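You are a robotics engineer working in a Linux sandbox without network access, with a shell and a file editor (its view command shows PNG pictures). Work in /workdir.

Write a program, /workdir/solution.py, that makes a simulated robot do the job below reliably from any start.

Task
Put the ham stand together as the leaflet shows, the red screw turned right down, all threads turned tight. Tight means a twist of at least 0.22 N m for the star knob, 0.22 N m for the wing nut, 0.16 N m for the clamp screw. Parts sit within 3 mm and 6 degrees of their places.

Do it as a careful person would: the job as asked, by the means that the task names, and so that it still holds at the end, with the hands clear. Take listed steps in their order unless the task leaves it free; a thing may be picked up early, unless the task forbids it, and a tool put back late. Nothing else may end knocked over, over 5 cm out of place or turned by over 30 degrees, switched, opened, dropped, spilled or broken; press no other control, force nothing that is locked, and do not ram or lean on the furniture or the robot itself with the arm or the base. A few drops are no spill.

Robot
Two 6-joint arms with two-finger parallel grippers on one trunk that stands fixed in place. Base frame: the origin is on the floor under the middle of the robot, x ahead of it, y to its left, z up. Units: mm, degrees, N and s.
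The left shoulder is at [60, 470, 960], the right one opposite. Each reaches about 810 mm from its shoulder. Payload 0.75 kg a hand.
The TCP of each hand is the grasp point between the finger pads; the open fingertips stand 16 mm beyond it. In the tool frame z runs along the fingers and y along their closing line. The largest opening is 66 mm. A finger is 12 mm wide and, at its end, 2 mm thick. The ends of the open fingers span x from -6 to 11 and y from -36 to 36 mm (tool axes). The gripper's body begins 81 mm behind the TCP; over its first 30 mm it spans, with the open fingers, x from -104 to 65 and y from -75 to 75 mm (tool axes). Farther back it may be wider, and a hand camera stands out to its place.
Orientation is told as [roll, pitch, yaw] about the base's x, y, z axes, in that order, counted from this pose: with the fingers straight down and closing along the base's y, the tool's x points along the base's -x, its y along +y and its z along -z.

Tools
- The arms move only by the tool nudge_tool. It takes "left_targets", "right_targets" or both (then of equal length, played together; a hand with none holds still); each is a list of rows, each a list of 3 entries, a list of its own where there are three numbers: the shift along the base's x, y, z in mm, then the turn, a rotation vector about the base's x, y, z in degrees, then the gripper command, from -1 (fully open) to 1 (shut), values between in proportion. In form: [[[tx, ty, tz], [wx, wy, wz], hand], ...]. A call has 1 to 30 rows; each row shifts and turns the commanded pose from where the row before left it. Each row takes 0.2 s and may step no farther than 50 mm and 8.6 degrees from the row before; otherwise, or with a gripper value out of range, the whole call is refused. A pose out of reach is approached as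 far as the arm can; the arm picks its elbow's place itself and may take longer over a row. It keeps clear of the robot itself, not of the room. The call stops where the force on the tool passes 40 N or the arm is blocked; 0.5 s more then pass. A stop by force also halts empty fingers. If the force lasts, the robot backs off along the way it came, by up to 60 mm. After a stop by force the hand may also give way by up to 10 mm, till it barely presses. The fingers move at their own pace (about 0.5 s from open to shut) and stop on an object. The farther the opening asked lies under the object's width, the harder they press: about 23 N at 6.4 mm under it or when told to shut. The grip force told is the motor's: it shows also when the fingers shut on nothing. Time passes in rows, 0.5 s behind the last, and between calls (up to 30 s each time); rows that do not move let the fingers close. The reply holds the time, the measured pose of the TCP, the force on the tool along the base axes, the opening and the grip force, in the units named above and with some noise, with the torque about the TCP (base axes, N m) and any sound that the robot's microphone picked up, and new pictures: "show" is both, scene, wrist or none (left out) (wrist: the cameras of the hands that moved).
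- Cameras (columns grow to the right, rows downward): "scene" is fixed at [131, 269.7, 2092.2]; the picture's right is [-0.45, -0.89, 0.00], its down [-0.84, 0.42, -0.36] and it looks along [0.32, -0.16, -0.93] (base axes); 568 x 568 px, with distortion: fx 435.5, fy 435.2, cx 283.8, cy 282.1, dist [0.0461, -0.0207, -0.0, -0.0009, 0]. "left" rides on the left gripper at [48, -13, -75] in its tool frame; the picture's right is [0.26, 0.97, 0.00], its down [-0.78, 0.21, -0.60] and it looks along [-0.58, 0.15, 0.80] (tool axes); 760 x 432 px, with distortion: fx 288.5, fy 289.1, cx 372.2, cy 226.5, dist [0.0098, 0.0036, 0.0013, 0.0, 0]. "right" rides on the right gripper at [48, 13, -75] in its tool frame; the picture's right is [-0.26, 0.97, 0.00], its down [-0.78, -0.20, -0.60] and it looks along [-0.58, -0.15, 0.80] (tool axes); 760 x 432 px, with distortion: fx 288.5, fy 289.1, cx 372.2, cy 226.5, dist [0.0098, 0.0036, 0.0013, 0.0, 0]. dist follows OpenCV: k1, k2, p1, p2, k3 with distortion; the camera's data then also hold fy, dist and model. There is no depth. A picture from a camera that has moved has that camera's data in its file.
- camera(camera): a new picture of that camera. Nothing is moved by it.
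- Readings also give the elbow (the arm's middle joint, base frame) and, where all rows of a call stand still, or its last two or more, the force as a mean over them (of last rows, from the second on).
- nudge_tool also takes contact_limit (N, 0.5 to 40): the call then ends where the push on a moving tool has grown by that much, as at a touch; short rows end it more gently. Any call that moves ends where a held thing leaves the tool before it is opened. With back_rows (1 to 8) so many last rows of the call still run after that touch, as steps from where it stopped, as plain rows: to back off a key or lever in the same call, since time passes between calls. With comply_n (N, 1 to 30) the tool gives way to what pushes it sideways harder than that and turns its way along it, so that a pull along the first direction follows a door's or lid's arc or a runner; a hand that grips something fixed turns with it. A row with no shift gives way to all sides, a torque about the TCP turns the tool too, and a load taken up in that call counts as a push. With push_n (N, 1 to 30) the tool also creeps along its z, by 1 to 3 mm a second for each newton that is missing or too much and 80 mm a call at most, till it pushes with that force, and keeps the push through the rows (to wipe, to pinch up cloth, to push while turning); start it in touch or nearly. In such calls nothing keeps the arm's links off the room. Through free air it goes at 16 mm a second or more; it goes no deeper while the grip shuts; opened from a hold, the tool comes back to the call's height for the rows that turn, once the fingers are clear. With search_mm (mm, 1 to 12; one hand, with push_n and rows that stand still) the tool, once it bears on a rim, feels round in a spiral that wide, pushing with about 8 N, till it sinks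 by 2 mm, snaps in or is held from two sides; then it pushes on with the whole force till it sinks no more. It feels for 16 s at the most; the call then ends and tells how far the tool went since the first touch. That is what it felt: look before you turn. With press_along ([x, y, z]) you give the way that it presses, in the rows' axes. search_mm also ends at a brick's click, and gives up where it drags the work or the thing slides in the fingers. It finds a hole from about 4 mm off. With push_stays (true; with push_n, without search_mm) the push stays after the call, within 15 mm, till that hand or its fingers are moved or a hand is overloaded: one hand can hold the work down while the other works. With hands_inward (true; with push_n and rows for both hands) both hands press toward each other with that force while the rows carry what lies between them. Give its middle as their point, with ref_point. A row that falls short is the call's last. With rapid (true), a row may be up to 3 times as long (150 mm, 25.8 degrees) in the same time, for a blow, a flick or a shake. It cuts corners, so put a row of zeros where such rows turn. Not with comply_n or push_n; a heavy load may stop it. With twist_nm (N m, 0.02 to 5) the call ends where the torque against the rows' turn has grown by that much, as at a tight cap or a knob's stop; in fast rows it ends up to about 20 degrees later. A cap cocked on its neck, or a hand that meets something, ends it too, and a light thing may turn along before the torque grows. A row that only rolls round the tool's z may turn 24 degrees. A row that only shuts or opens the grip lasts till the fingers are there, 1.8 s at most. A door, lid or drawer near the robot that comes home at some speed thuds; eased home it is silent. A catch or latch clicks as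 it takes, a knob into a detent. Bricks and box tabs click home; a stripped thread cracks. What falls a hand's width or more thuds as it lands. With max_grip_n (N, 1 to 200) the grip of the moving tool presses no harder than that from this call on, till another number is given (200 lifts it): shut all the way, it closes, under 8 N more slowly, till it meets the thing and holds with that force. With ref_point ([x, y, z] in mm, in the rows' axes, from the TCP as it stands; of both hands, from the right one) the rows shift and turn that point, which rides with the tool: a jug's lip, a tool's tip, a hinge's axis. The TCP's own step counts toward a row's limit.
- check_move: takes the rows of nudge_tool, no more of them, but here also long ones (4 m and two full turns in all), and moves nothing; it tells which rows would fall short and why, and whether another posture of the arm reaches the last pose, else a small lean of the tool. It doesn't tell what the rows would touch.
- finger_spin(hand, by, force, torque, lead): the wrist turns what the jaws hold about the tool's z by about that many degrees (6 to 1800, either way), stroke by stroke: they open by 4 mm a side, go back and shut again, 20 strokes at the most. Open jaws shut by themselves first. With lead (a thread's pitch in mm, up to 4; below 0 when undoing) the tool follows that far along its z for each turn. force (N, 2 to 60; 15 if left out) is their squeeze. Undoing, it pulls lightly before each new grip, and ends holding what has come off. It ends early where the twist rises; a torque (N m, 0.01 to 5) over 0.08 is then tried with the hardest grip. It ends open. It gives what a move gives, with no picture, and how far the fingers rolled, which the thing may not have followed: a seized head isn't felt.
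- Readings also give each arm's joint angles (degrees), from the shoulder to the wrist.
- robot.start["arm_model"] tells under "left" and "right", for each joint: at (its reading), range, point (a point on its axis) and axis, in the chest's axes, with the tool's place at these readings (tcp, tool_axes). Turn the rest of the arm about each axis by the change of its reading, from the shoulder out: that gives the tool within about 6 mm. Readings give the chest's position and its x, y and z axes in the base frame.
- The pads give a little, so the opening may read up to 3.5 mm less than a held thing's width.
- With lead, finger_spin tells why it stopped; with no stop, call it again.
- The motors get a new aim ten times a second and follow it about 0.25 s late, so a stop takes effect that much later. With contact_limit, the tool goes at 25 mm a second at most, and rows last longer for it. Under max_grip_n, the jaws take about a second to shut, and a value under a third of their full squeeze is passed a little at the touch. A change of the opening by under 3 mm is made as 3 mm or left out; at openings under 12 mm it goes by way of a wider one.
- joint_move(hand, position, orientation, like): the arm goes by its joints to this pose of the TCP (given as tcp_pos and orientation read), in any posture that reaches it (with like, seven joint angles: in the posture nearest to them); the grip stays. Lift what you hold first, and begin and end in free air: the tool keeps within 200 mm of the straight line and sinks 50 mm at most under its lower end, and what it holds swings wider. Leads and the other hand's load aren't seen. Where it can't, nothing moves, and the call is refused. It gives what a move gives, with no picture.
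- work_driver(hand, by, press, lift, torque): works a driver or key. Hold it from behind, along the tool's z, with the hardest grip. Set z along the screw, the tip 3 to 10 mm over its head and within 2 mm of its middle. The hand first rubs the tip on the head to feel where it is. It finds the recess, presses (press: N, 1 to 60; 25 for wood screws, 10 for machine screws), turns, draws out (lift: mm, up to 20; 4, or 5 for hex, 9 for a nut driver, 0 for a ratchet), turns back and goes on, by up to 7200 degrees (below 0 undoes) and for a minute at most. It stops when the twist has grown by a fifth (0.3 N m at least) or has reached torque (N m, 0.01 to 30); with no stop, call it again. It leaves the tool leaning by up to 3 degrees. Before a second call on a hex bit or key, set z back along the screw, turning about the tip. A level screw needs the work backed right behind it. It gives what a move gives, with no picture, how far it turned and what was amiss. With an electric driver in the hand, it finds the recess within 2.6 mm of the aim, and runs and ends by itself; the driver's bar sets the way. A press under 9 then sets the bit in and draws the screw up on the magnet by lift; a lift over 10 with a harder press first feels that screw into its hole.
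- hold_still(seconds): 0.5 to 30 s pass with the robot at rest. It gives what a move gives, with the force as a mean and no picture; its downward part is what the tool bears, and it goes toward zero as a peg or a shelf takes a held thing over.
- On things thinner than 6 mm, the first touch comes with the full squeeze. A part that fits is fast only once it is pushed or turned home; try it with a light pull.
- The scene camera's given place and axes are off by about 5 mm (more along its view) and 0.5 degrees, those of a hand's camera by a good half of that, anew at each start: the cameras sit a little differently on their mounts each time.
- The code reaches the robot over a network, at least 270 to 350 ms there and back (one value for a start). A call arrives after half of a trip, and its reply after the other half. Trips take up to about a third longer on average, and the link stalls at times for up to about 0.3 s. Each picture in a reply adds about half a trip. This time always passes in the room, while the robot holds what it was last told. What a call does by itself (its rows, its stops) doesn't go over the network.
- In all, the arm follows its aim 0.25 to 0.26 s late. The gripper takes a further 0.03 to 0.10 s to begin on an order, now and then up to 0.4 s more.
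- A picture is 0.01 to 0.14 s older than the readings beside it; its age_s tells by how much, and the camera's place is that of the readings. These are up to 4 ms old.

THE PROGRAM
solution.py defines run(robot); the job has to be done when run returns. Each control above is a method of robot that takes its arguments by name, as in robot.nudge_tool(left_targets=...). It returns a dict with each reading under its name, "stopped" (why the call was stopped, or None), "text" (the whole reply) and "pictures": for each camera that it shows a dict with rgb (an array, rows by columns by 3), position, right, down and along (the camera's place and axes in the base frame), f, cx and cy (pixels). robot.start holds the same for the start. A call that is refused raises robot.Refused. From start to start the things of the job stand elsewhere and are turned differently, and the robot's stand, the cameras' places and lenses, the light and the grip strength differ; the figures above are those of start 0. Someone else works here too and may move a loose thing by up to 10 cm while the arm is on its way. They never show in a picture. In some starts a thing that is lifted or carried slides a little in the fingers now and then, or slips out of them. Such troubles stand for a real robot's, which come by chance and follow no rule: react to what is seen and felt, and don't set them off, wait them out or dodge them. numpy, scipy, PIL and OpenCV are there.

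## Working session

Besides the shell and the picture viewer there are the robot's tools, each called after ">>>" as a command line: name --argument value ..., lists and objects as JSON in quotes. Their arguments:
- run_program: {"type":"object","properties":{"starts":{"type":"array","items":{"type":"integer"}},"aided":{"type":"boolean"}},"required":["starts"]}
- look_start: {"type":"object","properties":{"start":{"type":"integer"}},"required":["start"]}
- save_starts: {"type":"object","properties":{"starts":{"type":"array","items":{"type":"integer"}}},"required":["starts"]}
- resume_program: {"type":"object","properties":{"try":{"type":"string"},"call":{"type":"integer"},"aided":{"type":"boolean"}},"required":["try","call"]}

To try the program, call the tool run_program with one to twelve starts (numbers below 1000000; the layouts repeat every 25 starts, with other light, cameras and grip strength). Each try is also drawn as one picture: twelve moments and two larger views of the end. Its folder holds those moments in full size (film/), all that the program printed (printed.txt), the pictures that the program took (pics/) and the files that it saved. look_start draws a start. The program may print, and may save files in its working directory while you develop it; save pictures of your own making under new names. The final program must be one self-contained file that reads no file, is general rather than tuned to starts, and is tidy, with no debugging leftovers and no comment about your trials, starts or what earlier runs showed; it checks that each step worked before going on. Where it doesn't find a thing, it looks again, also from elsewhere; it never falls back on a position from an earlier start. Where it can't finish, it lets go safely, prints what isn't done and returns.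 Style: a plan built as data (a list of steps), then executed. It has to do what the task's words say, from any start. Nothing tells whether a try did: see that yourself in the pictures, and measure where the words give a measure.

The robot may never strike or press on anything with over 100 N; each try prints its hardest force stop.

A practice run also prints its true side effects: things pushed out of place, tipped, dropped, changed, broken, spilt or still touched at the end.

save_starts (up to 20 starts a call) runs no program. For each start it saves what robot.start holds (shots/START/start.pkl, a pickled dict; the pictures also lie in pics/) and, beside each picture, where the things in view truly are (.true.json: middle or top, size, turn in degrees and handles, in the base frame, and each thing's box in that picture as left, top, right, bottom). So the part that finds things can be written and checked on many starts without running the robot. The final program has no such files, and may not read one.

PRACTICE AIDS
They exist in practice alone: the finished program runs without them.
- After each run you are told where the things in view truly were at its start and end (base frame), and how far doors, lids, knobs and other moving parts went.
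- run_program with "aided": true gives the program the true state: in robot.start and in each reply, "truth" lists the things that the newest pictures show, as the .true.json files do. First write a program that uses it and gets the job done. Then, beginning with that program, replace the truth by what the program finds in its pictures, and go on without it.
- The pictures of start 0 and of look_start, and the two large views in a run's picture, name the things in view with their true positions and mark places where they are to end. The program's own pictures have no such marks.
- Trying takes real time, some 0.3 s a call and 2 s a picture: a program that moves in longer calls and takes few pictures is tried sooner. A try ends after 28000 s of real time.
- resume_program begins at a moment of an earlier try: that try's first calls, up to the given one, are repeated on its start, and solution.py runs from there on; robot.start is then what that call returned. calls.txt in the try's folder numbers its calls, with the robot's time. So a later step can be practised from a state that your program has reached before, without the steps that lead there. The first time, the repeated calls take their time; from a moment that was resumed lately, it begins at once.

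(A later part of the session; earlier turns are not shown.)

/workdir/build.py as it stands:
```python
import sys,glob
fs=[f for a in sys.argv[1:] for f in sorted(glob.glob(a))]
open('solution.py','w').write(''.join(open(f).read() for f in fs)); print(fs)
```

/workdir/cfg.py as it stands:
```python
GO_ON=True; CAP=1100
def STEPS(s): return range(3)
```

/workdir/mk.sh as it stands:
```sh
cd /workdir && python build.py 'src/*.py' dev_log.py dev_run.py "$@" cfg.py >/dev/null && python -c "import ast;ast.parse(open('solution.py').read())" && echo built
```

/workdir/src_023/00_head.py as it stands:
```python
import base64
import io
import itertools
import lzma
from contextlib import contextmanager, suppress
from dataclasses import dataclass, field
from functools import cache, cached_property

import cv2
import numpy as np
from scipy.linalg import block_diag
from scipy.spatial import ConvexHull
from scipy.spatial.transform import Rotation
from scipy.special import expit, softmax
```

```bash
cd /workdir && sed -n 288,340p src/80_job.py && cat dev_run.py && cat src/90_plan.py src/95_run.py src/00_head.py
```

```text
                arm.follow([joints], free=False)
                hardest = max(hardest, self.twist)
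                if hardest > self.step.twist + 2 * TWIST_DOUBT or arm.opening < opening - 5:
                    break
        except Stopped as stop:
            if not stop.is_slip:
                raise
        return max(hardest, self.twist)

    def stroke(self, gently):
        """One swing; tells whether the part has stood the whole twist."""
        path, self.arm.width = self.path(), 0
        if not gently and self.rush(path) and self.twist < self.step.twist + TWIST_DOUBT:
            return False
        return self.lean_on(path) > self.step.twist + TWIST_DOUBT

    def work(self):
        """Strokes as far down as planned; tells whether the part has stood the twist twice running."""
        stood = 0
        for count in range(1, int(2.5 * 360 * (self.height + 3) / PITCH / SWING / len(self.holds)) + 6):
            is_in = self.close_in()
            if is_in:
                stood, turned = (stood + 1) * (self.stroke(stood > 0) and self.height < 2.5), self.turned
                self.yaw, self.height = self.yaw - turned, max(self.height - PITCH * turned / 360, 0)
                self.part.pose = self.placed(self.height, self.yaw)
                self.at = int(np.clip(self.at + round(turned / SWING), 0, len(self.holds) - 1))
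            self.swing_back(True)
            if stood == 2 or self.height < self.lowest:
                return stood == 2
            if count % self.watch_every == 0 or stood or not is_in:
                self.watch(self.arm.look())
        raise Trouble('it does not come tight')

    def tighten(self):
        tight = False
        while not tight:
            self.plan()
            self.at = self.first
            start = backed(self.tools[self.at], self.lift)
            self.bench.go(self.arm, self.arm.solve(backed(start, max(25 - self.lift, 0))), self.bench.room(), opening=self.opening)
            try:
                self.arm.slide(start, 8)
                tight = self.work()
            finally:
                self.bench.withdraw(self.arm, self.opening, max(25 - self.lift, 0))


class WingNut(Thread):
    """With their tips on the foot, the fingers pinch the hub and slip on against the wings when it gets hard."""
    leans = box(range(-55, 56, 5), range(-30, 31, 5), (0,))[:, :2]
    stage = 1
    steady_elbow = 52
    slack = 130

import glob,traceback,sys,copy,resource
cv2.setNumThreads(1)
START=int(os.getcwd().split('start')[-1].split('_')[0]); SPY=JOB=None; SHOTS=[]; TRUTH={}; CUR=[None]; LEFT=[[]]
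WB=np.r_[np.array(json.load(open('/workdir/boards.json'))[str(START%25)])+[2,-5],900]
LOG=open('log.txt','w')
def log(*a):
    for f in [LOG]+[sys.stdout]*(a[0] in('FAILED','   !')): print('[%d %.0f]'%(SPY.n,SPY.clock),*[('%.2f'%x if isinstance(x,float) else x) for x in a],flush=True,file=f)
def pv(T): return '(%.1f %.1f %.1f|%.0f %.0f %.0f)'%(*T[:3,3],*turn_vector(T))
def terr(p):
    C=[t for t in SPY.truth if KIND.get(t['name'])==p.kind]
    if not C: return ''
    t=min(C,key=lambda t:norm(t['centre']-WB-p.centre)); return 'truth%+.1f%+.1f%+.1f tilt %d/%.0f'%(*(t['centre']-WB-p.centre),t['tilt'],angle(p.pose[:3,2],EZ))
class Spy:
    def __init__(s,robot): s._r=robot; s.start=robot.start; s.Refused=robot.Refused; s.log=[]; s.n=0; s.clock=robot.start.get('clock',0); s.truth=[]; s.limit=1e9
    def __getattr__(s,name):
        def f(**k):
            if s.clock>s.limit and name=='camera': s.limit=1e9; raise GiveUp('DEV time cap')
            r=getattr(s._r,name)(**k); s.n+=1; s.clock=r.get('clock',s.clock)
            if name=='camera': s.truth=r.get('truth',[])
            odd={a:r[a] for a in r if 'reach' in a or 'sound' in a or 'hear' in a}
            if r.get('stopped') and 'twist_nm' not in k or odd: log('   !',r.get('stopped'),odd,sys._getframe(3).f_code.co_name,sys._getframe(4).f_code.co_name)
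            s.log.append((s.n,name,k,{a:b for a,b in r.items() if a not in('pictures','truth')})); return r
        return f
def spy(cls,name):
    def deco(g):
        f=getattr(cls,name); setattr(cls,name,lambda s,*a,**k:g(f,s,*a,**k))
    return deco
@spy(Arm,'look')
def _(f,a,*w):
    v=LASTVIEW[0]=f(a,*w); fr=sys._getframe(2); tag='<'.join(x.name for x in traceback.extract_stack()[::-1] if x.name not in('_','<lambda>'))[:70]; v.no=len(SHOTS)
    cv2.imwrite('v%03d.jpg'%v.no,v.rgb[...,::-1],[cv2.IMWRITE_JPEG_QUALITY,96]); h=JOB.held
    SHOTS.append(dict(no=v.no,n=SPY.n,tag=tag,step=CUR[0],side=a.side,joints=v.joints,opening=v.opening,pose=v.pose,mount=a.mount,pic=dict(f=v.focus[0],fy=v.focus[1],cx=v.centre[0],cy=v.centre[1],dist=v.dist),truth=SPY.truth,
        parts=[(p.kind,p.pose,p.seated,id(p)) for p in JOB.parts],held=h and (id(h.part),h.hold,dict(h.pinch.__dict__)),board=JOB.board,scenery=JOB.scenery,fits=[]))
    return v
@spy(Bench,'spot')
def _(f,s,kinds,views):
    for v in views: SHOTS[v.no].update(pose=v.pose,mount=v.arm.mount)
    n=len(s.parts); f(s,kinds,views); SPY.truth=[t for v in views for t in SHOTS[v.no]['truth']]
    bad=[(p.kind,p.centre.round(),terr(p)) for p in s.parts[n:] if min([norm(t['centre']-WB-p.centre) for t in SPY.truth if KIND.get(t['name'])==p.kind]+[99])>4 or len(kinds)==1]
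    log('spot',len(views),'views; odd',bad if SPY.truth else [(p.kind,p.centre.round()) for p in s.parts[n:] if len(kinds)==1],'missing',[k for k in KIT if s.missing(k)])
LASTFIT=[None]
_judge=judge
def judge(*a,**k): r=_judge(*a,**k); LASTFIT[0]=r[0]; return r
def lf(): return '%.2f/%.2f'%(LASTFIT[0].share,LASTFIT[0].overlap) if LASTFIT[0] else ''
@spy(Bench,'locate')
def _(f,s,p,views):
    old=p.pose; ok=False
    try: f(s,p,views); ok=True
    finally:
        if views: SHOTS[views[-1].no]['fits'].append((p.kind,p.pose,ok)); log('  locate v%d'%views[-1].no,ok,'moved %.1f'%displacement(p.kind,old,p.pose),lf(),terr(p))
@spy(Job,'confirm')
def _(f,s,step):
    p=step.part; r=f(s,step); log('  confirm v%d'%(len(SHOTS)-1),r,lf(),pv(inverse(s.seat(step))@LASTFIT[0].pose),terr(p)); return r
@spy(Job,'approach')
def _(f,s,p,*a):
    k=f(s,p,*a); log('  pick',k.arm.side,'at',p.centre.round(),'cost %.1f'%k.cost,'pinch',[i for i,x in enumerate(PINCHES[p.kind]) if x is k.grasp.pinch][0],'tilt %.0f'%angle(k.tool[:3,2],-EZ),'hold',pv(k.grasp.hold)); return k
@spy(Held,'check')
def _(f,h,*a):
    old=h.hold; n=len(SHOTS)
    try: return f(h,*a)
    finally:
        n=len(SHOTS)-1; SHOTS[n]['fits'].append((h.part.kind,h.part.pose,'held')); d=inverse(h.hold)@old
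        log('  hold v%d'%n,'open %.1f/%.1f'%(h.arm.opening,h.pinch.width),'shift(tool)',(apply(inverse(h.hold),h.part.shape.middle)-apply(inverse(old),h.part.shape.middle)).round(1),turn_vector(d).round(0),lf(),terr(h.part))
LASTVIEW=[None]
@spy(Job,'fit_seat')
def _(f,s,*a): b=s.arms[0].base; f(s,*a); log('  board',s.board[:3,3].round(1),'REBASED '+pv(s.arms[0].base@inverse(b)) if b is not s.arms[0].base else '','yaw %.2f'%turn_vector(s.board)[2],*([pv(step_for(a[0].host).part.pose)] if step_for(a[0].host) else []))
@spy(Held,'touch_down')
def _(f,s,d): log('  put down',pv(d.pose),'fall',d.fall,'cost %.1f'%d.cost); f(s,d)
@spy(Held,'enter')
def _(f,s,step,seat,*a):
    n=SPY.n; r=f(s,step,seat,*a); log('  enter',r,'calls',SPY.n-n,'tilt %.0f'%angle(s.arm.tool[:3,2],-EZ),'off',pv(inverse(shifted(seat,step.depth*EZ))@s.pose),'F',s.arm.force); return r
@spy(Job,'let_go')
def _(f,s,*a,**k): log('  let go at',pv(s.held.pose),'F',s.held.arm.force); return f(s,*a,**k)
@spy(Thread,'tighten')
def _(f,s): checkpoint([CUR[0]]+LEFT[0]); f(s)
@spy(Thread,'plan')
def _(f,s): f(s); log('  turning',s.arm.side,'tilt',angle(s.holds[::4,:3,2],-EZ).round(),'slant',(90-angle(s.holds[::4,:3,1],EZ)).round(),'elbow',s.arm.solve(s.tools)[::4,2].round(),'span',SWING*(len(s.holds)-1),'h %.1f to %.1f'%(s.height,s.lowest))
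def tinfo(s,T):
    return (apply(inverse(s.holds[s.at]),(0,0,GRIPS[s.part.kind][0]))@T[:3,:3].T+T[:3,3]-s.level(s.height)[:3,3]-GRIPS[s.part.kind][0]*EZ).round(1)
@spy(Thread,'rush')
def _(f,s,path):
    T=s.arm.tool; r=f(s,path); x=SPY.log[-1][3]; a=s.arm
    if not r or s.twist>.17 or abs(tinfo(s,T)).max()>3 or abs(tinfo(s,a.tool)).max()>4 or s.part.kind=='nut': log('  rush',s.at,'to %.0f'%s.turned,r,'open',a.opening,'M %.2f'%s.twist,'F',a.force,tinfo(s,T),tinfo(s,a.tool),(x['stopped'] or '')[0:7],(x['stopped'] or '')[22:40])
    return r
@spy(Thread,'lean_on')
def _(f,s,path):
    n=len(SPY.log); t=s.turned; r=f(s,path); a=s.arm; z=a.tool[:3,2]
    log('  lean',s.at,'%.0f to %.0f'%(t,s.turned),'M',' '.join('%.0f'%(100*l[3][a.side+'_wrist_torque'][2]) for l in SPY.log[n:]),'open',SPY.log[n][3][a.side+'_opening'],a.opening,'F',a.force,tinfo(s,a.tool)); return r
@spy(Job,'follow_board')
def _(f,s,*a):
    b=s.arms[0].base; n=len(SHOTS); f(s,*a)
    if len(SHOTS)>n: log('   !','board checked from afar',pv(s.arms[0].base@inverse(b)))
@spy(Thread,'work')
def _(f,s):
    g=s.close_in
    def c():
        r=g()
        if not r: log('  blocked',s.at,(s.arm.tool-s.tools[s.at])[:3,3].round(1))
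        return r
    s.close_in=c
    try: return f(s)
    finally: del s.close_in
@spy(Held,'lower')
def _(f,s,st,d):
    n=len(SPY.log); r=f(s,st,d); log('  lower',r,'fall',d.fall,'z',' '.join('%.0f'%(l[3][s.arm.side+'_tcp_pos'][2]-900) for l in SPY.log[n:] if l[1]=='nudge_tool')); return r
@spy(Thread,'watch')
def _(f,s,v):
    h,y=s.height,s.yaw
    try: f(s,v)
    finally: p=s.part; SHOTS[-1]['fits'].append((p.kind,p.pose,'thread')); log('  thread v%d'%SHOTS[-1]['no'],'z %.1f->%.1f'%(h,s.height),'yaw %.0f->%.0f'%(wrap(y),wrap(s.yaw)),lf(),terr(p))
_print=print
def print(*a,**k):
    if 'file' in k: return _print(*a,**k)
    log('   !',*a)
def save():
    pickle.dump(dict(shots=SHOTS,log=SPY.log,WB=WB),open('rec.pkl','wb'))
def checkpoint(left):
    JOB.arms[0].send([],wait=True); st=dict(JOB.__dict__); st['arms']=[{k:v for k,v in a.__dict__.items() if k!='robot'} for a in JOB.arms]; st['busy']=JOB.busy and JOB.busy.side; st['parts']=[dict(p.__dict__) for p in JOB.parts]; st['steps']=[JOB.parts.index(q.part) if q.part in JOB.parts else None for q in PLAN]; st.pop('held',0); st['looked_after']=[]; st.pop('robot',0)
    pickle.dump((st,left,SPY.n),open('ck_%.1f.pkl'%SPY.clock,'wb')); save(); log('CHECKPOINT next',left[:1],'cpu %.0f mem %d'%(time.process_time(),resource.getrusage(0).ru_maxrss/1000))
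def run(robot):
    global SPY,JOB
    SPY=Spy(robot); JOB=job=Job(SPY) if not SPY.clock else Job.__new__(Job); left=list(STEPS(START))
    try:
        if SPY.clock>0:
            ck=min(glob.glob('/workdir/runs/*_start%d*/ck_*.pkl'%START),key=lambda f:(round(abs(float(f.split('ck_')[1][:-4])-SPY.clock),1),-os.path.getmtime(f))); st,old,SPY.n=pickle.load(open(ck,'rb')); log('resume',ck)
            job.arms=[Arm.__new__(Arm) for _ in 'lr']
            for a,d in zip(job.arms,st.pop('arms')): a.__dict__.update(d); a.robot=SPY
            job.__dict__.update(st); job.busy=next((a for a in job.arms if a.side==st['busy']),None); job.parts=[Part(**d) for d in st['parts']]; [setattr(q,'part',job.parts[i]) for q,i in zip(PLAN,st['steps']) if i is not None]; left=[k for k in left if old and k>=old[0]]
        else: job.survey(); checkpoint(left)
        while left:
            CUR[0]=k=left.pop(0); LEFT[0]=left; step=PLAN[int(k)]; log('STEP',k,step.name); SPY.limit=SPY.clock+CAP
            try: job.do(step)
            except Exception as e:
                log('FAILED',repr(e),'' if isinstance(e,(Trouble,GiveUp)) else traceback.format_exc(),[x.name for x in traceback.extract_tb(e.__traceback__) if x.name not in('_','<lambda>')])
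                job.stand_down()
                if not GO_ON: break
            checkpoint(left)
        job.park()
    finally: save()


# ---------------------------------------------------------------------------------------------
# The job, in the leaflet's order.
# ---------------------------------------------------------------------------------------------
@dataclass(eq=False)
class Step:
    name: str
    kind: str
    seat: np.ndarray        # the part's pose on the board when it is home, or when its thread is about to bite
    entry: float            # the height at which its underside meets the post or hole
    free_fall: float = 0    # from how high over its seat it may be left to slide home
    travel: float = 0       # for a thread: how far it is to be screwed down
    twist: float = 0        # for a thread: the twist that makes it tight, N m
    host: str = None        # the part that has its hole, if that is not in the board
    spread: float = 0       # how far to either side of its middle it has to find its way in
    shallow: bool = False   # whether it can seem to be in while an edge still lies on the rim
    part: Part = None       # the part that is taken for it

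    @property
    def depth(self):
        return self.entry - self.seat[2, 3]

    @property
    def home(self):
        return shifted(self.seat, -self.travel * EZ)

    def accepts(self, offset):
        """Whether a part with this pose in the seat's frame is home, or on its thread."""
        shape, offset = PARTS[self.kind], nearest_twin(self.kind, offset, np.eye(4))
        *aside, up = apply(offset, shape.middle) - shape.middle
        if self.twist:
            has_bitten = up < -1.5
            return norm(aside) < 4 and -self.travel - 4 < up < self.depth + 0.5 and angle(offset[:3, 2], EZ) < (25 if has_bitten else 9)
        return norm(aside) < 2.5 and abs(up) < 1.6 and norm(turn_vector(offset)) < (3 if self.shallow else 5)


def pair(name, kind, x, y, z, entry, **more):
    return [Step(f'{side} {name}', kind, pose((sign * x, y, z)), entry, **more) for side, sign in (('far', 1), ('near', -1))]


PLAN = [
    Step('cradle foot on the studs', 'foot', pose((0, STUD_Y, DECK)), STUD_TOP, spread=STUD_X),
    *pair('wing nut', 'nut', STUD_X, STUD_Y, DECK + 15.5, STUD_TOP, travel=7.5, twist=0.22),
    Step('cradle in its foot', 'cradle', pose((0, STUD_Y, DECK + 8)), DECK + 28, free_fall=10, host='foot'),
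    Step('drip dish in the recess', 'dish', pose((0, RECESS_Y, DECK - 5), turn(90 * EZ)), DECK, spread=40, shallow=True),
    *pair('steady pin', 'pin', PIN_X, PIN_Y, DECK - 17, DECK),
    *pair('foot ring', 'ring', ROD_X, ROD_Y, DECK, ROD_TOP, free_fall=65),
    *pair('column', 'column', ROD_X, ROD_Y, DECK + 10, ROD_TOP, free_fall=50),
    Step('yoke on the columns', 'yoke', pose((0, ROD_Y, DECK + 90)), ROD_TOP, free_fall=35, spread=ROD_X),
    *pair('spacer sleeve', 'sleeve', ROD_X, ROD_Y, DECK + 118, ROD_TOP, free_fall=25),
    Step('clamp bar', 'bar', pose((0, ROD_Y, DECK + 148)), ROD_TOP, free_fall=10, spread=ROD_X),
    *pair('star knob', 'knob', ROD_X, ROD_Y, DECK + 166.5, ROD_TOP, travel=6.5, twist=0.22),
    Step('red clamp screw', 'screw', pose((0, ROD_Y, DECK + 143)), DECK + 160, free_fall=6, travel=7.5, twist=0.16, host='bar'),
]
LOOSE_FITS = [step for step in PLAN if step.kind in ('cradle', 'dish', 'pin')]     # looked at once more at the end


def step_for(kind):
    return next((step for step in PLAN if step.kind == kind), None)


def run(robot):
    job, left = Job(robot), PLAN + LOOSE_FITS
    try:
        job.survey()
        while left:
            job.do(left[0])
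            left.pop(0)
    except (Trouble, GiveUp, robot.Refused) as trouble:
        print('Giving up:', trouble)
    with suppress(Trouble, robot.Refused):
        job.stand_down()
    print('Not done: ' + ', '.join(dict.fromkeys(step.name for step in left)) if left else 'The ham stand is put together.')
import base64
import copy
import io
import itertools
import lzma
from contextlib import contextmanager, suppress
from dataclasses import dataclass, field
from functools import cache, cached_property

import cv2
import numpy as np
from scipy.linalg import block_diag
from scipy.spatial import ConvexHull
from scipy.spatial.transform import Rotation
from scipy.special import expit, softmax
```

```bash
cd /workdir && printf 'GO_ON=True; CAP=900\ndef STEPS(s): return range(7)\n' > cfg.py && sh mk.sh
```

```text
built
```

>>> run_program --starts '[132,147,138,141,140,146]' --aided true

```text
start 132: the program ran to its end; ended at 3584 s after 1653 calls; force stops 0; side effects: none; picture: runs/025_start132/film.png
truly, at the start (base frame, mm): column foot ring middle [508.0, 320.0, 913.0], turned -90.0 degrees; turned column middle [678.0, 287.0, 948.0], turned -167.0 degrees; spacer sleeve middle [530.0, 412.0, 923.0], turned 50.0 degrees; steady pin middle [643.0, -220.0, 946.0], turned -90.0 degrees; column foot ring middle [456.0, 411.0, 911.0], turned -170.0 degrees; turned column middle [707.0, 472.0, 940.0], turned -118.0 degrees; spacer sleeve middle [700.0, 414.0, 908.0], turned -83.0 degrees; steady pin middle [643.0, -275.0, 946.0], turned -90.0 degrees; notched yoke middle [576.0, 355.0, 922.0], turned -90.0 degrees; clamp bar middle [505.0, 617.0, 911.0], turned -14.0 degrees; cradle foot middle [571.0, -260.0, 929.0], turned -90.0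 degrees; ham cradle middle [641.0, -434.0, 936.0], turned -90.0 degrees; drip dish middle [508.0, -453.0, 917.0], turned 38.0 degrees; star knob middle [508.0, 460.0, 921.0], turned -90.0 degrees; wing nut middle [510.0, -271.0, 916.0], turned 22.0 degrees; star knob middle [542.0, 518.0, 921.0], turned 139.0 degrees
truly, at the end (base frame, mm): column foot ring middle [517.0, 324.0, 913.0], turned -89.0 degrees; turned column middle [688.0, 295.0, 948.0], turned -166.0 degrees; spacer sleeve middle [538.0, 416.0, 923.0], turned 51.0 degrees; steady pin middle [613.0, -28.0, 939.0], turned 130.0 degrees; column foot ring middle [455.0, 412.0, 909.0], turned -166.0 degrees; turned column middle [707.0, 472.0, 940.0], turned -118.0 degrees; spacer sleeve middle [706.0, 415.0, 908.0], turned -89.0 degrees; steady pin middle [519.0, -215.0, 914.0], turned 151.0 degrees; notched yoke middle [585.0, 360.0, 922.0], turned -89.0 degrees; clamp bar middle [507.0, 621.0, 911.0], turned -10.0 degrees; cradle foot middle [591.0, -90.0, 947.0], turned -178.0 degrees; ham cradle middle [591.0, -90.0, 969.0], turned -3.0 degrees; drip dish middle [588.0, 90.0, 937.0], turned 92.0 degrees; star knob middle [515.0, 464.0, 921.0], turned -89.0 degrees; wing nut middle [635.0, -88.0, 953.0], turned -45.0 degrees; star knob middle [547.0, 523.0, 921.0], turned 141.0 degrees
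g nut: there is no room to turn it
[515 1122]    ! far wing nut: there is no room to turn it
[520 1132]    ! far wing nut: there is no room to turn it
[525 1141]    ! far wing nut: there is no room to turn it
[525 1141] FAILED GiveUp('too many tries')  ['run', 'do']
[539 1179]    ! near wing nut: there is no way to take hold of the part
[545 1192]    ! near wing nut: there is no way to take hold of the part
[551 1207]    ! near wing nut: there is no way to take hold of the part
[557 1220]    ! near wing nut: there is no way to take hold of the part
[563 1233]    ! near wing nut: there is no way to take hold of the part
[569 1248]    ! near wing nut: there is no way to take hold of the part
[575 1263]    ! near wing nut: there is no way to take hold of the part
[581 1275]    ! near wing nut: there is no way to take hold of the part
[587 1289]    ! near wing nut: there is no way to take hold of the part
[593 1304]    ! near wing nut: there is no way to take hold of the part
[599 1315]    ! near wing nut: there is no way to take hold of the part
[605 1329]    ! near wing nut: there is no way to take hold of the part
[611 1343]    ! near wing nut: there is no way to take hold of the part
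[617 1355]    ! near wing nut: there is no way to take hold of the part
[623 1369]    ! near wing nut: there is no way to take hold of the part
[629 1382]    ! near wing nut: there is no way to take hold of the part
[635 1396]    ! near wing nut: there is no way to take hold of the part
[641 1411]    ! near wing nut: there is no way to take hold of the part
[647 1423]    ! near wing nut: there is no way to take hold of the part
[653 1435]    ! near wing nut: there is no way to take hold of the part
[659 1446]    ! near wing nut: there is no way to take hold of the part
[673 1476]    ! near wing nut: the fingers have missed their hold
[676 1484]    ! near wing nut: the part is not where it was
[700 1535]    ! near wing nut: there is no way to take hold of the part
[706 1548]    ! near wing nut: the part is not where it was
[925 2044] FAILED GiveUp('the part is nowhere to be seen')  ['run', 'do', 'next_part']
[1155 2468]    ! far steady pin: the part is not where it was
[1224 2608]    ! far steady pin: the part is not where it was
[1425 3080]    ! far steady pin: the part is not where it was
[1494 3230] FAILED GiveUp('DEV time cap')  ['run', 'do', 'next_part', 'search', 'sweep', 'look', 'f']
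[1651 3574] FAILED GiveUp('the part is nowhere to be seen')  ['run', 'do', 'next_part']

start 147: the program ran to its end; ended at 2462 s after 1189 calls; force stops 0; side effects: none; picture: runs/025_start147/film.png
truly, at the start (base frame, mm): column foot ring middle [452.0, 291.0, 913.0], turned 90.0 degrees; turned column middle [676.0, 363.0, 940.0], turned -170.0 degrees; spacer sleeve middle [497.0, 452.0, 923.0], turned 108.0 degrees; steady pin middle [593.0, -220.0, 946.0], turned -90.0 degrees; column foot ring middle [420.0, 389.0, 913.0], turned -36.0 degrees; turned column middle [667.0, 299.0, 940.0], turned 4.0 degrees; spacer sleeve middle [460.0, 538.0, 923.0], turned -150.0 degrees; steady pin middle [593.0, -275.0, 946.0], turned -90.0 degrees; notched yoke middle [526.0, 355.0, 922.0], turned -90.0 degrees; clamp bar middle [616.0, 607.0, 913.0], turned -90.0 degrees; cradle foot middle [483.0, -232.0, 926.0], turned -101.0 degrees; ham cradle middle [681.0, -492.0, 928.0], turned -26.0 degrees; drip dish middle [493.0, -484.0, 917.0], turned -60.0 degrees; star knob middle [649.0, 476.0, 913.0], turned -163.0 degrees; wing nut middle [417.0, -173.0, 916.0], turned 73.0 degrees; star knob middle [517.0, 568.0, 921.0], turned 150.0 degrees
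truly, at the end (base frame, mm): column foot ring middle [454.0, 293.0, 913.0], turned 91.0 degrees; turned column middle [676.0, 363.0, 940.0], turned -170.0 degrees; spacer sleeve middle [498.0, 454.0, 923.0], turned 108.0 degrees; steady pin middle [523.0, 3.0, 939.0], turned 87.0 degrees; column foot ring middle [421.0, 391.0, 913.0], turned -36.0 degrees; turned column middle [667.0, 299.0, 940.0], turned 4.0 degrees; spacer sleeve middle [461.0, 540.0, 923.0], turned -150.0 degrees; steady pin middle [470.0, -10.0, 947.0], turned -127.0 degrees; notched yoke middle [527.0, 357.0, 922.0], turned -90.0 degrees; clamp bar middle [617.0, 610.0, 913.0], turned -89.0 degrees; cradle foot middle [525.0, -93.0, 947.0], turned -179.0 degrees; ham cradle middle [525.0, -93.0, 969.0], turned 5.0 degrees; drip dish middle [524.0, 88.0, 937.0], turned 90.0 degrees; star knob middle [649.0, 476.0, 913.0], turned -163.0 degrees; wing nut middle [481.0, -93.0, 951.0], turned -3.0 degrees; star knob middle [518.0, 570.0, 921.0], turned 150.0 degrees
[153 337]    ! far wing nut: the part is not where it was
[706 1500]    ! board checked from afar (-2.4 -1.6 -0.1|0 0 -0)
[1023 2058]    ! near steady pin: the part is not where it was
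[1062 2173]    ! near steady pin: there is no way to take hold of the part
[1083 2252]    ! near steady pin: the part is not where it was

start 138: the program ran to its end; ended at 1968 s after 910 calls; force stops 0; side effects: none; picture: runs/025_start138/film.png
truly, at the start (base frame, mm): column foot ring middle [449.0, 194.0, 913.0], turned 21.0 degrees; turned column middle [632.0, 206.0, 948.0], turned 34.0 degrees; spacer sleeve middle [504.0, 357.0, 923.0], turned -138.0 degrees; steady pin middle [593.0, -320.0, 946.0], turned -90.0 degrees; column foot ring middle [465.0, 487.0, 913.0], turned 116.0 degrees; turned column middle [670.0, 286.0, 940.0], turned -155.0 degrees; spacer sleeve middle [643.0, 130.0, 915.0], turned -34.0 degrees; steady pin middle [593.0, -375.0, 946.0], turned -90.0 degrees; notched yoke middle [526.0, 255.0, 922.0], turned -90.0 degrees; clamp bar middle [608.0, 496.0, 914.0], turned 150.0 degrees; cradle foot middle [521.0, -360.0, 929.0], turned -90.0 degrees; ham cradle middle [674.0, -595.0, 919.0], turned -127.0 degrees; drip dish middle [496.0, -572.0, 917.0], turned 28.0 degrees; star knob middle [414.0, 346.0, 921.0], turned 122.0 degrees; wing nut middle [635.0, -404.0, 910.0], turned -76.0 degrees; star knob middle [474.0, 297.0, 921.0], turned -77.0 degrees
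truly, at the end (base frame, mm): column foot ring middle [449.0, 194.0, 913.0], turned 21.0 degrees; turned column middle [632.0, 206.0, 948.0], turned 34.0 degrees; spacer sleeve middle [504.0, 357.0, 923.0], turned -138.0 degrees; steady pin middle [467.0, -112.0, 947.0], turned -137.0 degrees; column foot ring middle [465.0, 487.0, 913.0], turned 116.0 degrees; turned column middle [670.0, 286.0, 940.0], turned -155.0 degrees; spacer sleeve middle [643.0, 130.0, 915.0], turned -34.0 degrees; steady pin middle [577.0, -112.0, 947.0], turned -136.0 degrees; notched yoke middle [526.0, 255.0, 922.0], turned -90.0 degrees; clamp bar middle [608.0, 496.0, 914.0], turned 150.0 degrees; cradle foot middle [522.0, -194.0, 947.0], turned 180.0 degrees; ham cradle middle [522.0, -194.0, 969.0], turned 0.0 degrees; drip dish middle [522.0, -15.0, 937.0], turned 90.0 degrees; star knob middle [414.0, 346.0, 921.0], turned 122.0 degrees; wing nut middle [479.0, -195.0, 951.0], turned 129.0 degrees; star knob middle [474.0, 297.0, 921.0], turned -77.0 degrees
[266 595]    ! far wing nut: a nut beside it seems to have been moved
[467 1052]    ! near wing nut: there is no way to take hold of the part
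[476 1084]    ! near wing nut: there is no way to take hold of the part
[494 1135]    ! near wing nut: the views of the part do not agree
[501 1152]    ! near wing nut: there is no way to take hold of the part

start 141: the program ran to its end; ended at 2878 s after 1399 calls; force stops 0; side effects: none; picture: runs/025_start141/film.png
truly, at the start (base frame, mm): column foot ring middle [416.0, 218.0, 913.0], turned 56.0 degrees; turned column middle [691.0, 434.0, 925.0], turned -82.0 degrees; spacer sleeve middle [417.0, 342.0, 923.0], turned 69.0 degrees; steady pin middle [593.0, -320.0, 946.0], turned -90.0 degrees; column foot ring middle [417.0, 514.0, 910.0], turned 167.0 degrees; turned column middle [582.0, 319.0, 948.0], turned 89.0 degrees; spacer sleeve middle [461.0, 327.0, 923.0], turned 176.0 degrees; steady pin middle [593.0, -375.0, 946.0], turned -90.0 degrees; notched yoke middle [526.0, 255.0, 922.0], turned -90.0 degrees; clamp bar middle [499.0, 427.0, 920.0], turned 141.0 degrees; cradle foot middle [451.0, -296.0, 922.0], turned -5.0 degrees; ham cradle middle [552.0, -658.0, 919.0], turned 171.0 degrees; drip dish middle [460.0, -496.0, 917.0], turned 177.0 degrees; star knob middle [579.0, 215.0, 921.0], turned -123.0 degrees; wing nut middle [427.0, -384.0, 916.0], turned -16.0 degrees; star knob middle [581.0, 514.0, 913.0], turned -8.0 degrees
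truly, at the end (base frame, mm): column foot ring middle [422.0, 249.0, 913.0], turned 56.0 degrees; turned column middle [691.0, 434.0, 925.0], turned -82.0 degrees; spacer sleeve middle [422.0, 373.0, 923.0], turned 70.0 degrees; steady pin middle [522.0, -72.0, 939.0], turned 90.0 degrees; column foot ring middle [415.0, 533.0, 911.0], turned 161.0 degrees; turned column middle [587.0, 351.0, 948.0], turned 90.0 degrees; spacer sleeve middle [466.0, 359.0, 923.0], turned 176.0 degrees; steady pin middle [585.0, -79.0, 947.0], turned -133.0 degrees; notched yoke middle [532.0, 287.0, 922.0], turned -90.0 degrees; clamp bar middle [503.0, 459.0, 920.0], turned 141.0 degrees; cradle foot middle [530.0, -161.0, 947.0], turned 0.0 degrees; ham cradle middle [530.0, -162.0, 969.0], turned -2.0 degrees; star knob middle [585.0, 247.0, 921.0], turned -122.0 degrees; wing nut middle [486.0, -163.0, 951.0], turned -134.0 degrees; star knob middle [581.0, 541.0, 913.0], turned -22.0 degrees; wing nut middle [574.0, -162.0, 951.0], turned -16.0 degrees
[105 235]    ! stopped in row 4 (right hand): the held thing left the tool; the commanded pose is now the measured one {} travel go
[105 235]    ! cradle foot on the studs: stopped in row 4 (right hand): the held thing left the tool; the commanded pose is now the measured one
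[107 236]    ! cradle foot on the studs: the part has slipped out of the fingers
[130 279]    ! cradle foot on the studs: a pin beside it seems to have been moved
[605 1253]    ! None {'heard': 'thud, thud'} travel go
[618 1276]    ! cradle in its foot: the part is not where it was
[629 1299]    ! board checked from afar (-6.7 -32.4 -0.1|0 -0 -0)
[823 1710]    ! cradle in its foot: a dish beside it seems to have been moved
[833 1736]    ! cradle in its foot: a pin beside it seems to have been moved
[991 2050] FAILED GiveUp('the part is nowhere to be seen')  ['run', 'do', 'next_part']
[1007 2089]    ! far steady pin: a screw beside it seems to have been moved
[1063 2185]    ! stopped in row 5 (right hand): the held thing left the tool; the commanded pose is now the measured one {} slide take
[1063 2185]    ! near steady pin: stopped in row 5 (right hand): the held thing left the tool; the commanded pose is now the measured one
[1065 2186]    ! near steady pin: the part has slipped out of the fingers
[1189 2405]    ! near steady pin: the part is not where it was
[1396 2867] FAILED GiveUp('the part is nowhere to be seen')  ['run', 'do', 'next_part']

start 140: the program ran to its end; ended at 4585 s after 2041 calls; force stops 0; side effects: none; picture: runs/025_start140/film.png
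truly, at the start (base frame, mm): column foot ring middle [306.0, 207.0, 911.0], turned 171.0 degrees; turned column middle [573.0, 397.0, 940.0], turned -115.0 degrees; spacer sleeve middle [421.0, 673.0, 915.0], turned 157.0 degrees; steady pin middle [493.0, -170.0, 946.0], turned -90.0 degrees; column foot ring middle [400.0, 445.0, 913.0], turned -44.0 degrees; turned column middle [438.0, 364.0, 948.0], turned -169.0 degrees; spacer sleeve middle [561.0, 343.0, 915.0], turned -99.0 degrees; steady pin middle [493.0, -225.0, 946.0], turned -90.0 degrees; notched yoke middle [548.0, 552.0, 914.0], turned 89.0 degrees; clamp bar middle [350.0, 399.0, 914.0], turned -99.0 degrees; cradle foot middle [421.0, -210.0, 929.0], turned -90.0 degrees; ham cradle middle [529.0, -396.0, 936.0], turned 37.0 degrees; drip dish middle [346.0, -409.0, 917.0], turned 2.0 degrees; star knob middle [469.0, 675.0, 913.0], turned 4.0 degrees; wing nut middle [299.0, -238.0, 910.0], turned 72.0 degrees; star knob middle [334.0, 693.0, 916.0], turned 143.0 degrees
truly, at the end (base frame, mm): column foot ring middle [306.0, 207.0, 911.0], turned 172.0 degrees; turned column middle [573.0, 397.0, 940.0], turned -115.0 degrees; spacer sleeve middle [421.0, 673.0, 915.0], turned 157.0 degrees; steady pin middle [371.0, 8.0, 939.0], turned 33.0 degrees; column foot ring middle [400.0, 445.0, 913.0], turned -44.0 degrees; turned column middle [438.0, 364.0, 948.0], turned -169.0 degrees; spacer sleeve middle [561.0, 343.0, 915.0], turned -99.0 degrees; steady pin middle [425.0, 48.0, 939.0], turned 90.0 degrees; notched yoke middle [548.0, 552.0, 914.0], turned 89.0 degrees; clamp bar middle [350.0, 399.0, 914.0], turned -99.0 degrees; cradle foot middle [422.0, -44.0, 947.0], turned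 179.0 degrees; ham cradle middle [422.0, -44.0, 969.0], turned 3.0 degrees; drip dish middle [422.0, 136.0, 937.0], turned -90.0 degrees; star knob middle [469.0, 675.0, 913.0], turned 4.0 degrees; wing nut middle [467.0, -44.0, 951.0], turned 174.0 degrees; star knob middle [334.0, 693.0, 916.0], turned 143.0 degrees
[1105 2446] FAILED GiveUp('the part is nowhere to be seen')  ['run', 'do', 'next_part']
[1124 2495]    ! stopped in row 5 (right hand): the held thing left the tool; the commanded pose is now the measured one {} slide take
[1124 2495]    ! cradle in its foot: stopped in row 5 (right hand): the held thing left the tool; the commanded pose is now the measured one
[1126 2496]    ! cradle in its foot: the part has slipped out of the fingers
[1322 2892]    ! far steady pin: the part is not where it was
[1343 2943]    ! far steady pin: the part is not where it was
[1454 3145]    ! far steady pin: the part is not where it was
[1608 3520]    ! far steady pin: the part is not where it was
[1672 3666] FAILED GiveUp('DEV time cap')  ['run', 'do', 'next_part', 'search', 'spot', 'looks_at', 'look_at', 'look', 'f']
[1883 4182]    ! near steady pin: the part is not where it was
[2039 4577] FAILED GiveUp('DEV time cap')  ['run', 'do', 'next_part', 'search', 'spot', 'looks_at', 'look_at', 'look', 'f']

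start 146: the program ran to its end; ended at 1861 s after 908 calls; force stops 0; side effects: none; picture: runs/025_start146/film.png
truly, at the start (base frame, mm): column foot ring middle [423.0, 263.0, 913.0], turned -3.0 degrees; turned column middle [533.0, 578.0, 940.0], turned 49.0 degrees; spacer sleeve middle [655.0, 439.0, 915.0], turned 123.0 degrees; steady pin middle [593.0, -270.0, 946.0], turned -90.0 degrees; column foot ring middle [415.0, 355.0, 913.0], turned -156.0 degrees; turned column middle [571.0, 523.0, 948.0], turned -150.0 degrees; spacer sleeve middle [665.0, 532.0, 915.0], turned 20.0 degrees; steady pin middle [593.0, -325.0, 946.0], turned -90.0 degrees; notched yoke middle [526.0, 305.0, 922.0], turned -90.0 degrees; clamp bar middle [480.0, 408.0, 914.0], turned 12.0 degrees; cradle foot middle [497.0, -472.0, 922.0], turned 69.0 degrees; ham cradle middle [591.0, -484.0, 936.0], turned 90.0 degrees; drip dish middle [700.0, -462.0, 909.0], turned 82.0 degrees; star knob middle [655.0, 356.0, 913.0], turned 38.0 degrees; wing nut middle [468.0, -293.0, 916.0], turned -71.0 degrees; star knob middle [423.0, 489.0, 921.0], turned 101.0 degrees
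truly, at the end (base frame, mm): column foot ring middle [424.0, 264.0, 913.0], turned -3.0 degrees; turned column middle [533.0, 578.0, 940.0], turned 49.0 degrees; spacer sleeve middle [655.0, 439.0, 915.0], turned 123.0 degrees; steady pin middle [470.0, -62.0, 947.0], turned -146.0 degrees; column foot ring middle [416.0, 356.0, 913.0], turned -156.0 degrees; turned column middle [572.0, 524.0, 948.0], turned -150.0 degrees; spacer sleeve middle [665.0, 532.0, 915.0], turned 20.0 degrees; steady pin middle [579.0, -62.0, 947.0], turned -133.0 degrees; notched yoke middle [527.0, 306.0, 922.0], turned -90.0 degrees; clamp bar middle [481.0, 409.0, 914.0], turned 12.0 degrees; cradle foot middle [524.0, -144.0, 947.0], turned 0.0 degrees; ham cradle middle [524.0, -144.0, 969.0], turned 180.0 degrees; drip dish middle [526.0, 36.0, 937.0], turned -90.0 degrees; star knob middle [655.0, 356.0, 913.0], turned 38.0 degrees; star knob middle [424.0, 490.0, 921.0], turned 101.0 degrees; wing nut middle [481.0, -145.0, 951.0], turned 32.0 degrees
[234 508]    ! far wing nut: it is not to be seen on its thread
[288 639]    ! far wing nut: it is not to be seen on its thread
[664 1410]    ! drip dish in the recess: the fingers have missed their hold
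[682 1435]    ! drip dish in the recess: the fingers have missed their hold
[705 1477]    ! stopped in row 14 (right hand): the held thing left the tool; the commanded pose is now the measured one {} travel go
[705 1477]    ! drip dish in the recess: stopped in row 14 (right hand): the held thing left the tool; the commanded pose is now the measured one
[709 1484]    ! drip dish in the recess: the part has slipped out of the fingers
```

```bash
cd /workdir && grep -v "board \[" runs/025_start147/log.txt | sed -n '/STEP 5/,$p' | cut -c1-220
```

```text
[876 1796] STEP 5 far steady pin
[883 1816]   locate v154 True moved 2.4 0.92/0.87 truth+3.5+1.7-0.1 tilt 0/2
[886 1824]   locate v155 True moved 1.9 0.82/0.86 truth+3.4+1.9+0.8 tilt 0/0
[886 1824]   pick right at [  70. -325.   45.] cost 1.8 pinch 0 tilt 45 hold (6.0 0.0 48.5|-0 -135 -0)
[893 1834]   hold v156 open 10.4/12.0 shift(tool) [-0.2 -0.  -0.1] [-0.  0. -0.] 0.68/0.32 truth+4.3+2.1+0.6 tilt 0/1
[896 1847]   hold v157 open 10.4/12.0 shift(tool) [ 0.3 -0.1 -0. ] [-1.  3. -0.] 0.75/0.38 truth+2.9+1.6+0.2 tilt 1/3
[909 1866]   enter True calls 13 tilt 40 off (2.5 1.3 -9.9|1 -1 0) F [-5.6 -4.7 -1.4]
[912 1870]   hold v158 open 10.7/12.0 shift(tool) [-0.3  0.  -0.1] [0. 1. 0.] 0.70/0.60 truth+3.5+2.2-0.0 tilt 2/0
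[912 1870]   lower True fall 0.00 z 67 67
[912 1870]   let go at (53.5 -62.3 17.0|0 -1 -165) F [1.6 0.7 1.8]
[920 1887]   confirm v160 True 0.78/0.80 (-0.1 -0.9 0.2|-1 1 0) truth+3.5+0.9+0.7 tilt 0/0
[921 1889] CHECKPOINT next [6] cpu 102 mem 379
[921 1889] STEP 6 near steady pin
[927 1902]   locate v163 True moved 0.5 0.94/0.85 truth+4.0+2.7+0.4 tilt 0/0
[930 1908]   locate v164 True moved 1.8 0.78/0.80 truth+3.6+2.3+1.1 tilt 0/2
[930 1908]   pick right at [  69. -270.   45.] cost 0.1 pinch 0 tilt 60 hold (-3.9 0.0 51.2|0 120 0)
[942 1922]   hold v165 open 11.0/12.0 shift(tool) [-0.   0.8  0.1] [-0. -0.  1.] 0.54/0.85 truth+3.8+1.5-13.4 tilt 0/1
[944 1926]   hold v166 open 11.0/12.0 shift(tool) [ 0.2 -0.4 -0. ] [ 0.  0. -0.] 0.68/0.50 truth+3.9+0.9-15.4 tilt 1/0
[963 1957]   enter False calls 19 tilt 59 off (-0.3 0.2 -1.7|2 0 -1) F [0.9 0.7 6.9]
[966 1960]   hold v167 open 11.0/12.0 shift(tool) [-0.2  0.1 -0.1] [ 0. -0. -0.] 0.68/0.58 truth+2.6+1.2-14.5 tilt 1/1
[968 1962]   hold v168 open 11.0/12.0 shift(tool) [-0.  -0.3 -0. ] [ 0.  0. -0.] 0.45/0.63 truth+2.7+0.9-14.8 tilt 2/1
[984 1990]   enter False calls 16 tilt 59 off (-2.3 -0.4 -2.1|1 -0 -0) F [0.7 1.5 5.2]
[987 1992]   hold v169 open 11.0/12.0 shift(tool) [12.2  0.4  8. ] [-0. -7.  0.] 0.70/0.44 truth+4.1+1.8+0.3 tilt 2/6
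[989 1995]   hold v170 open 11.0/12.0 shift(tool) [ 0.4 -0.1  0.2] [ 0.  0. -0.] 0.47/0.71 truth+4.3+1.5+0.8 tilt 4/0
[1009 2027]   enter False calls 20 tilt 53 off (-2.2 1.1 -1.7|0 0 0) F [1.1 3.6 4. ]
[1012 2030]   hold v171 open 11.0/12.0 shift(tool) [-2.1  0.8  2.4] [-1. -5.  1.] 0.54/0.63 truth+3.4+1.6+1.3 tilt 3/5
[1015 2042]   hold v172 open 11.0/12.0 shift(tool) [ 0.  -0.2  0. ] [ 0.  0. -0.] 0.49/0.34 truth+2.5+2.1-0.4 tilt 96/93
[1015 2042]   put down (29.9 -56.0 42.4|-130 2 123) fall 16.00 cost 64.3
[1017 2046]   let go at (30.6 -57.3 58.2|-130 2 123) F [-2.  -3.3  0.9]
[1023 2058]   locate v173 False moved 0.0 0.00/0.00 truth+1.0+0.0-1.7 tilt 90/93
[1023 2058]    ! near steady pin: the part is not where it was
[1041 2095] spot 4 views; odd [('pin', array([ 55., -61.,  55.]), 'truth+3.0+1.5-7.9 tilt 0/0')] missing []
[1045 2113]   locate v183 True moved 41.9 0.89/0.72 truth-2.0+1.2-8.1 tilt 0/72
[1048 2117]   locate v184 True moved 9.5 0.57/0.56 truth-8.3+1.1-6.2 tilt 0/66
[1051 2131]   locate v185 True moved 49.7 0.98/0.63 truth-7.3-15.5+5.4 tilt 0/88
[1055 2149]   locate v186 True moved 57.1 0.97/0.55 truth-1.5+4.3+21.6 tilt 0/107
[1062 2173]   locate v189 True moved 57.8 0.51/0.61 truth+2.3+1.8-7.0 tilt 0/176
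[1062 2173]    ! near steady pin: there is no way to take hold of the part
[1066 2191]   locate v190 True moved 51.4 0.91/0.72 truth-4.7+0.9-2.7 tilt 0/98
[1070 2202]   locate v191 True moved 47.8 0.64/0.69 truth+2.0+1.5-2.0 tilt 0/174
[1072 2209]   locate v192 True moved 11.0 0.37/0.54 truth+4.3+0.3-10.1 tilt 0/165
[1074 2216]   locate v193 True moved 9.6 0.43/0.54 truth+3.7+1.0-15.3 tilt 0/177
[1078 2234]   locate v194 True moved 46.8 0.61/0.58 truth-3.8-8.1-10.3 tilt 0/105
[1083 2252]   locate v195 False moved 0.0 0.61/0.36 truth-3.8-8.1-10.3 tilt 0/105
[1083 2252]    ! near steady pin: the part is not where it was
[1110 2315] spot 4 views; odd [('pin', array([ 55., -62.,  54.]), 'truth+3.0+1.8-7.3 tilt 0/0')] missing []
[1112 2320]   locate v208 True moved 64.0 0.99/0.68 truth-9.7-15.3+3.4 tilt 0/79
[1116 2335]   locate v209 True moved 60.3 0.91/0.59 truth-14.2+7.4-4.1 tilt 0/64
[1119 2340]   locate v210 True moved 2.8 0.99/0.47 truth-14.8+6.4-3.5 tilt 0/64
[1119 2340]   pick left at [ 73. -66.  51.] cost 5.2 pinch 1 tilt 49 hold (12.5 0.0 38.5|-0 -113 -0)
[1133 2357]   hold v211 open 8.7/12.0 shift(tool) [11.3  0.8 -7.7] [  0. -49.   1.] 0.71/0.89 truth-2.0+2.4+0.2 tilt 0/166
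[1135 2361]   hold v212 open 8.7/12.0 shift(tool) [-0.4 -0.  -0.1] [ 0. -0. -0.] 0.80/0.70 truth-0.9+1.4-1.4 tilt 14/180
[1152 2388]   enter True calls 17 tilt 63 off (0.1 1.8 4.6|1 1 -0) F [ 0.9 -1.8  5.3]
[1157 2397]   hold v213 open 8.1/12.0 shift(tool) [-0.5  0.1 -0.3] [-0.  0.  0.] 0.60/0.63 truth-2.7+2.1-1.0 tilt 5/179
[1157 2397]   lower False fall 0.00 z 70 68 68 67
[1160 2401]   hold v214 open 8.1/12.0 shift(tool) [ 3.1 -0.5 -3.1] [-0. -1.  0.] 0.78/0.77 truth+1.4+0.7+0.3 tilt 6/178
[1162 2403]   hold v215 open 8.1/12.0 shift(tool) [-0.   0.2 -0. ] [-0.  0.  0.] 0.81/0.73 truth+1.4+1.3-0.3 tilt 4/180
[1172 2420]   enter True calls 10 tilt 61 off (1.4 1.8 4.8|1 1 -1) F [-0.8  2.9  0.2]
[1177 2428]   hold v216 open 8.1/12.0 shift(tool) [ 0.2 -0.2  0.2] [ 0. -0. -0.] 0.50/0.58 truth+1.3+1.4+0.1 tilt 4/179
[1177 2428]   lower True fall 0.00 z 64 63 61 61
[1177 2428]   let go at (-55.0 -60.0 76.9|-22 -178 2) F [-0.9  3.4 -0.5]
[1186 2452]   confirm v218 True 0.70/0.69 (-2.5 -0.3 -0.3|-2 1 -0) truth+0.6+1.4+1.4 tilt 0/0
[1187 2454] CHECKPOINT next [] cpu 147 mem 404
```

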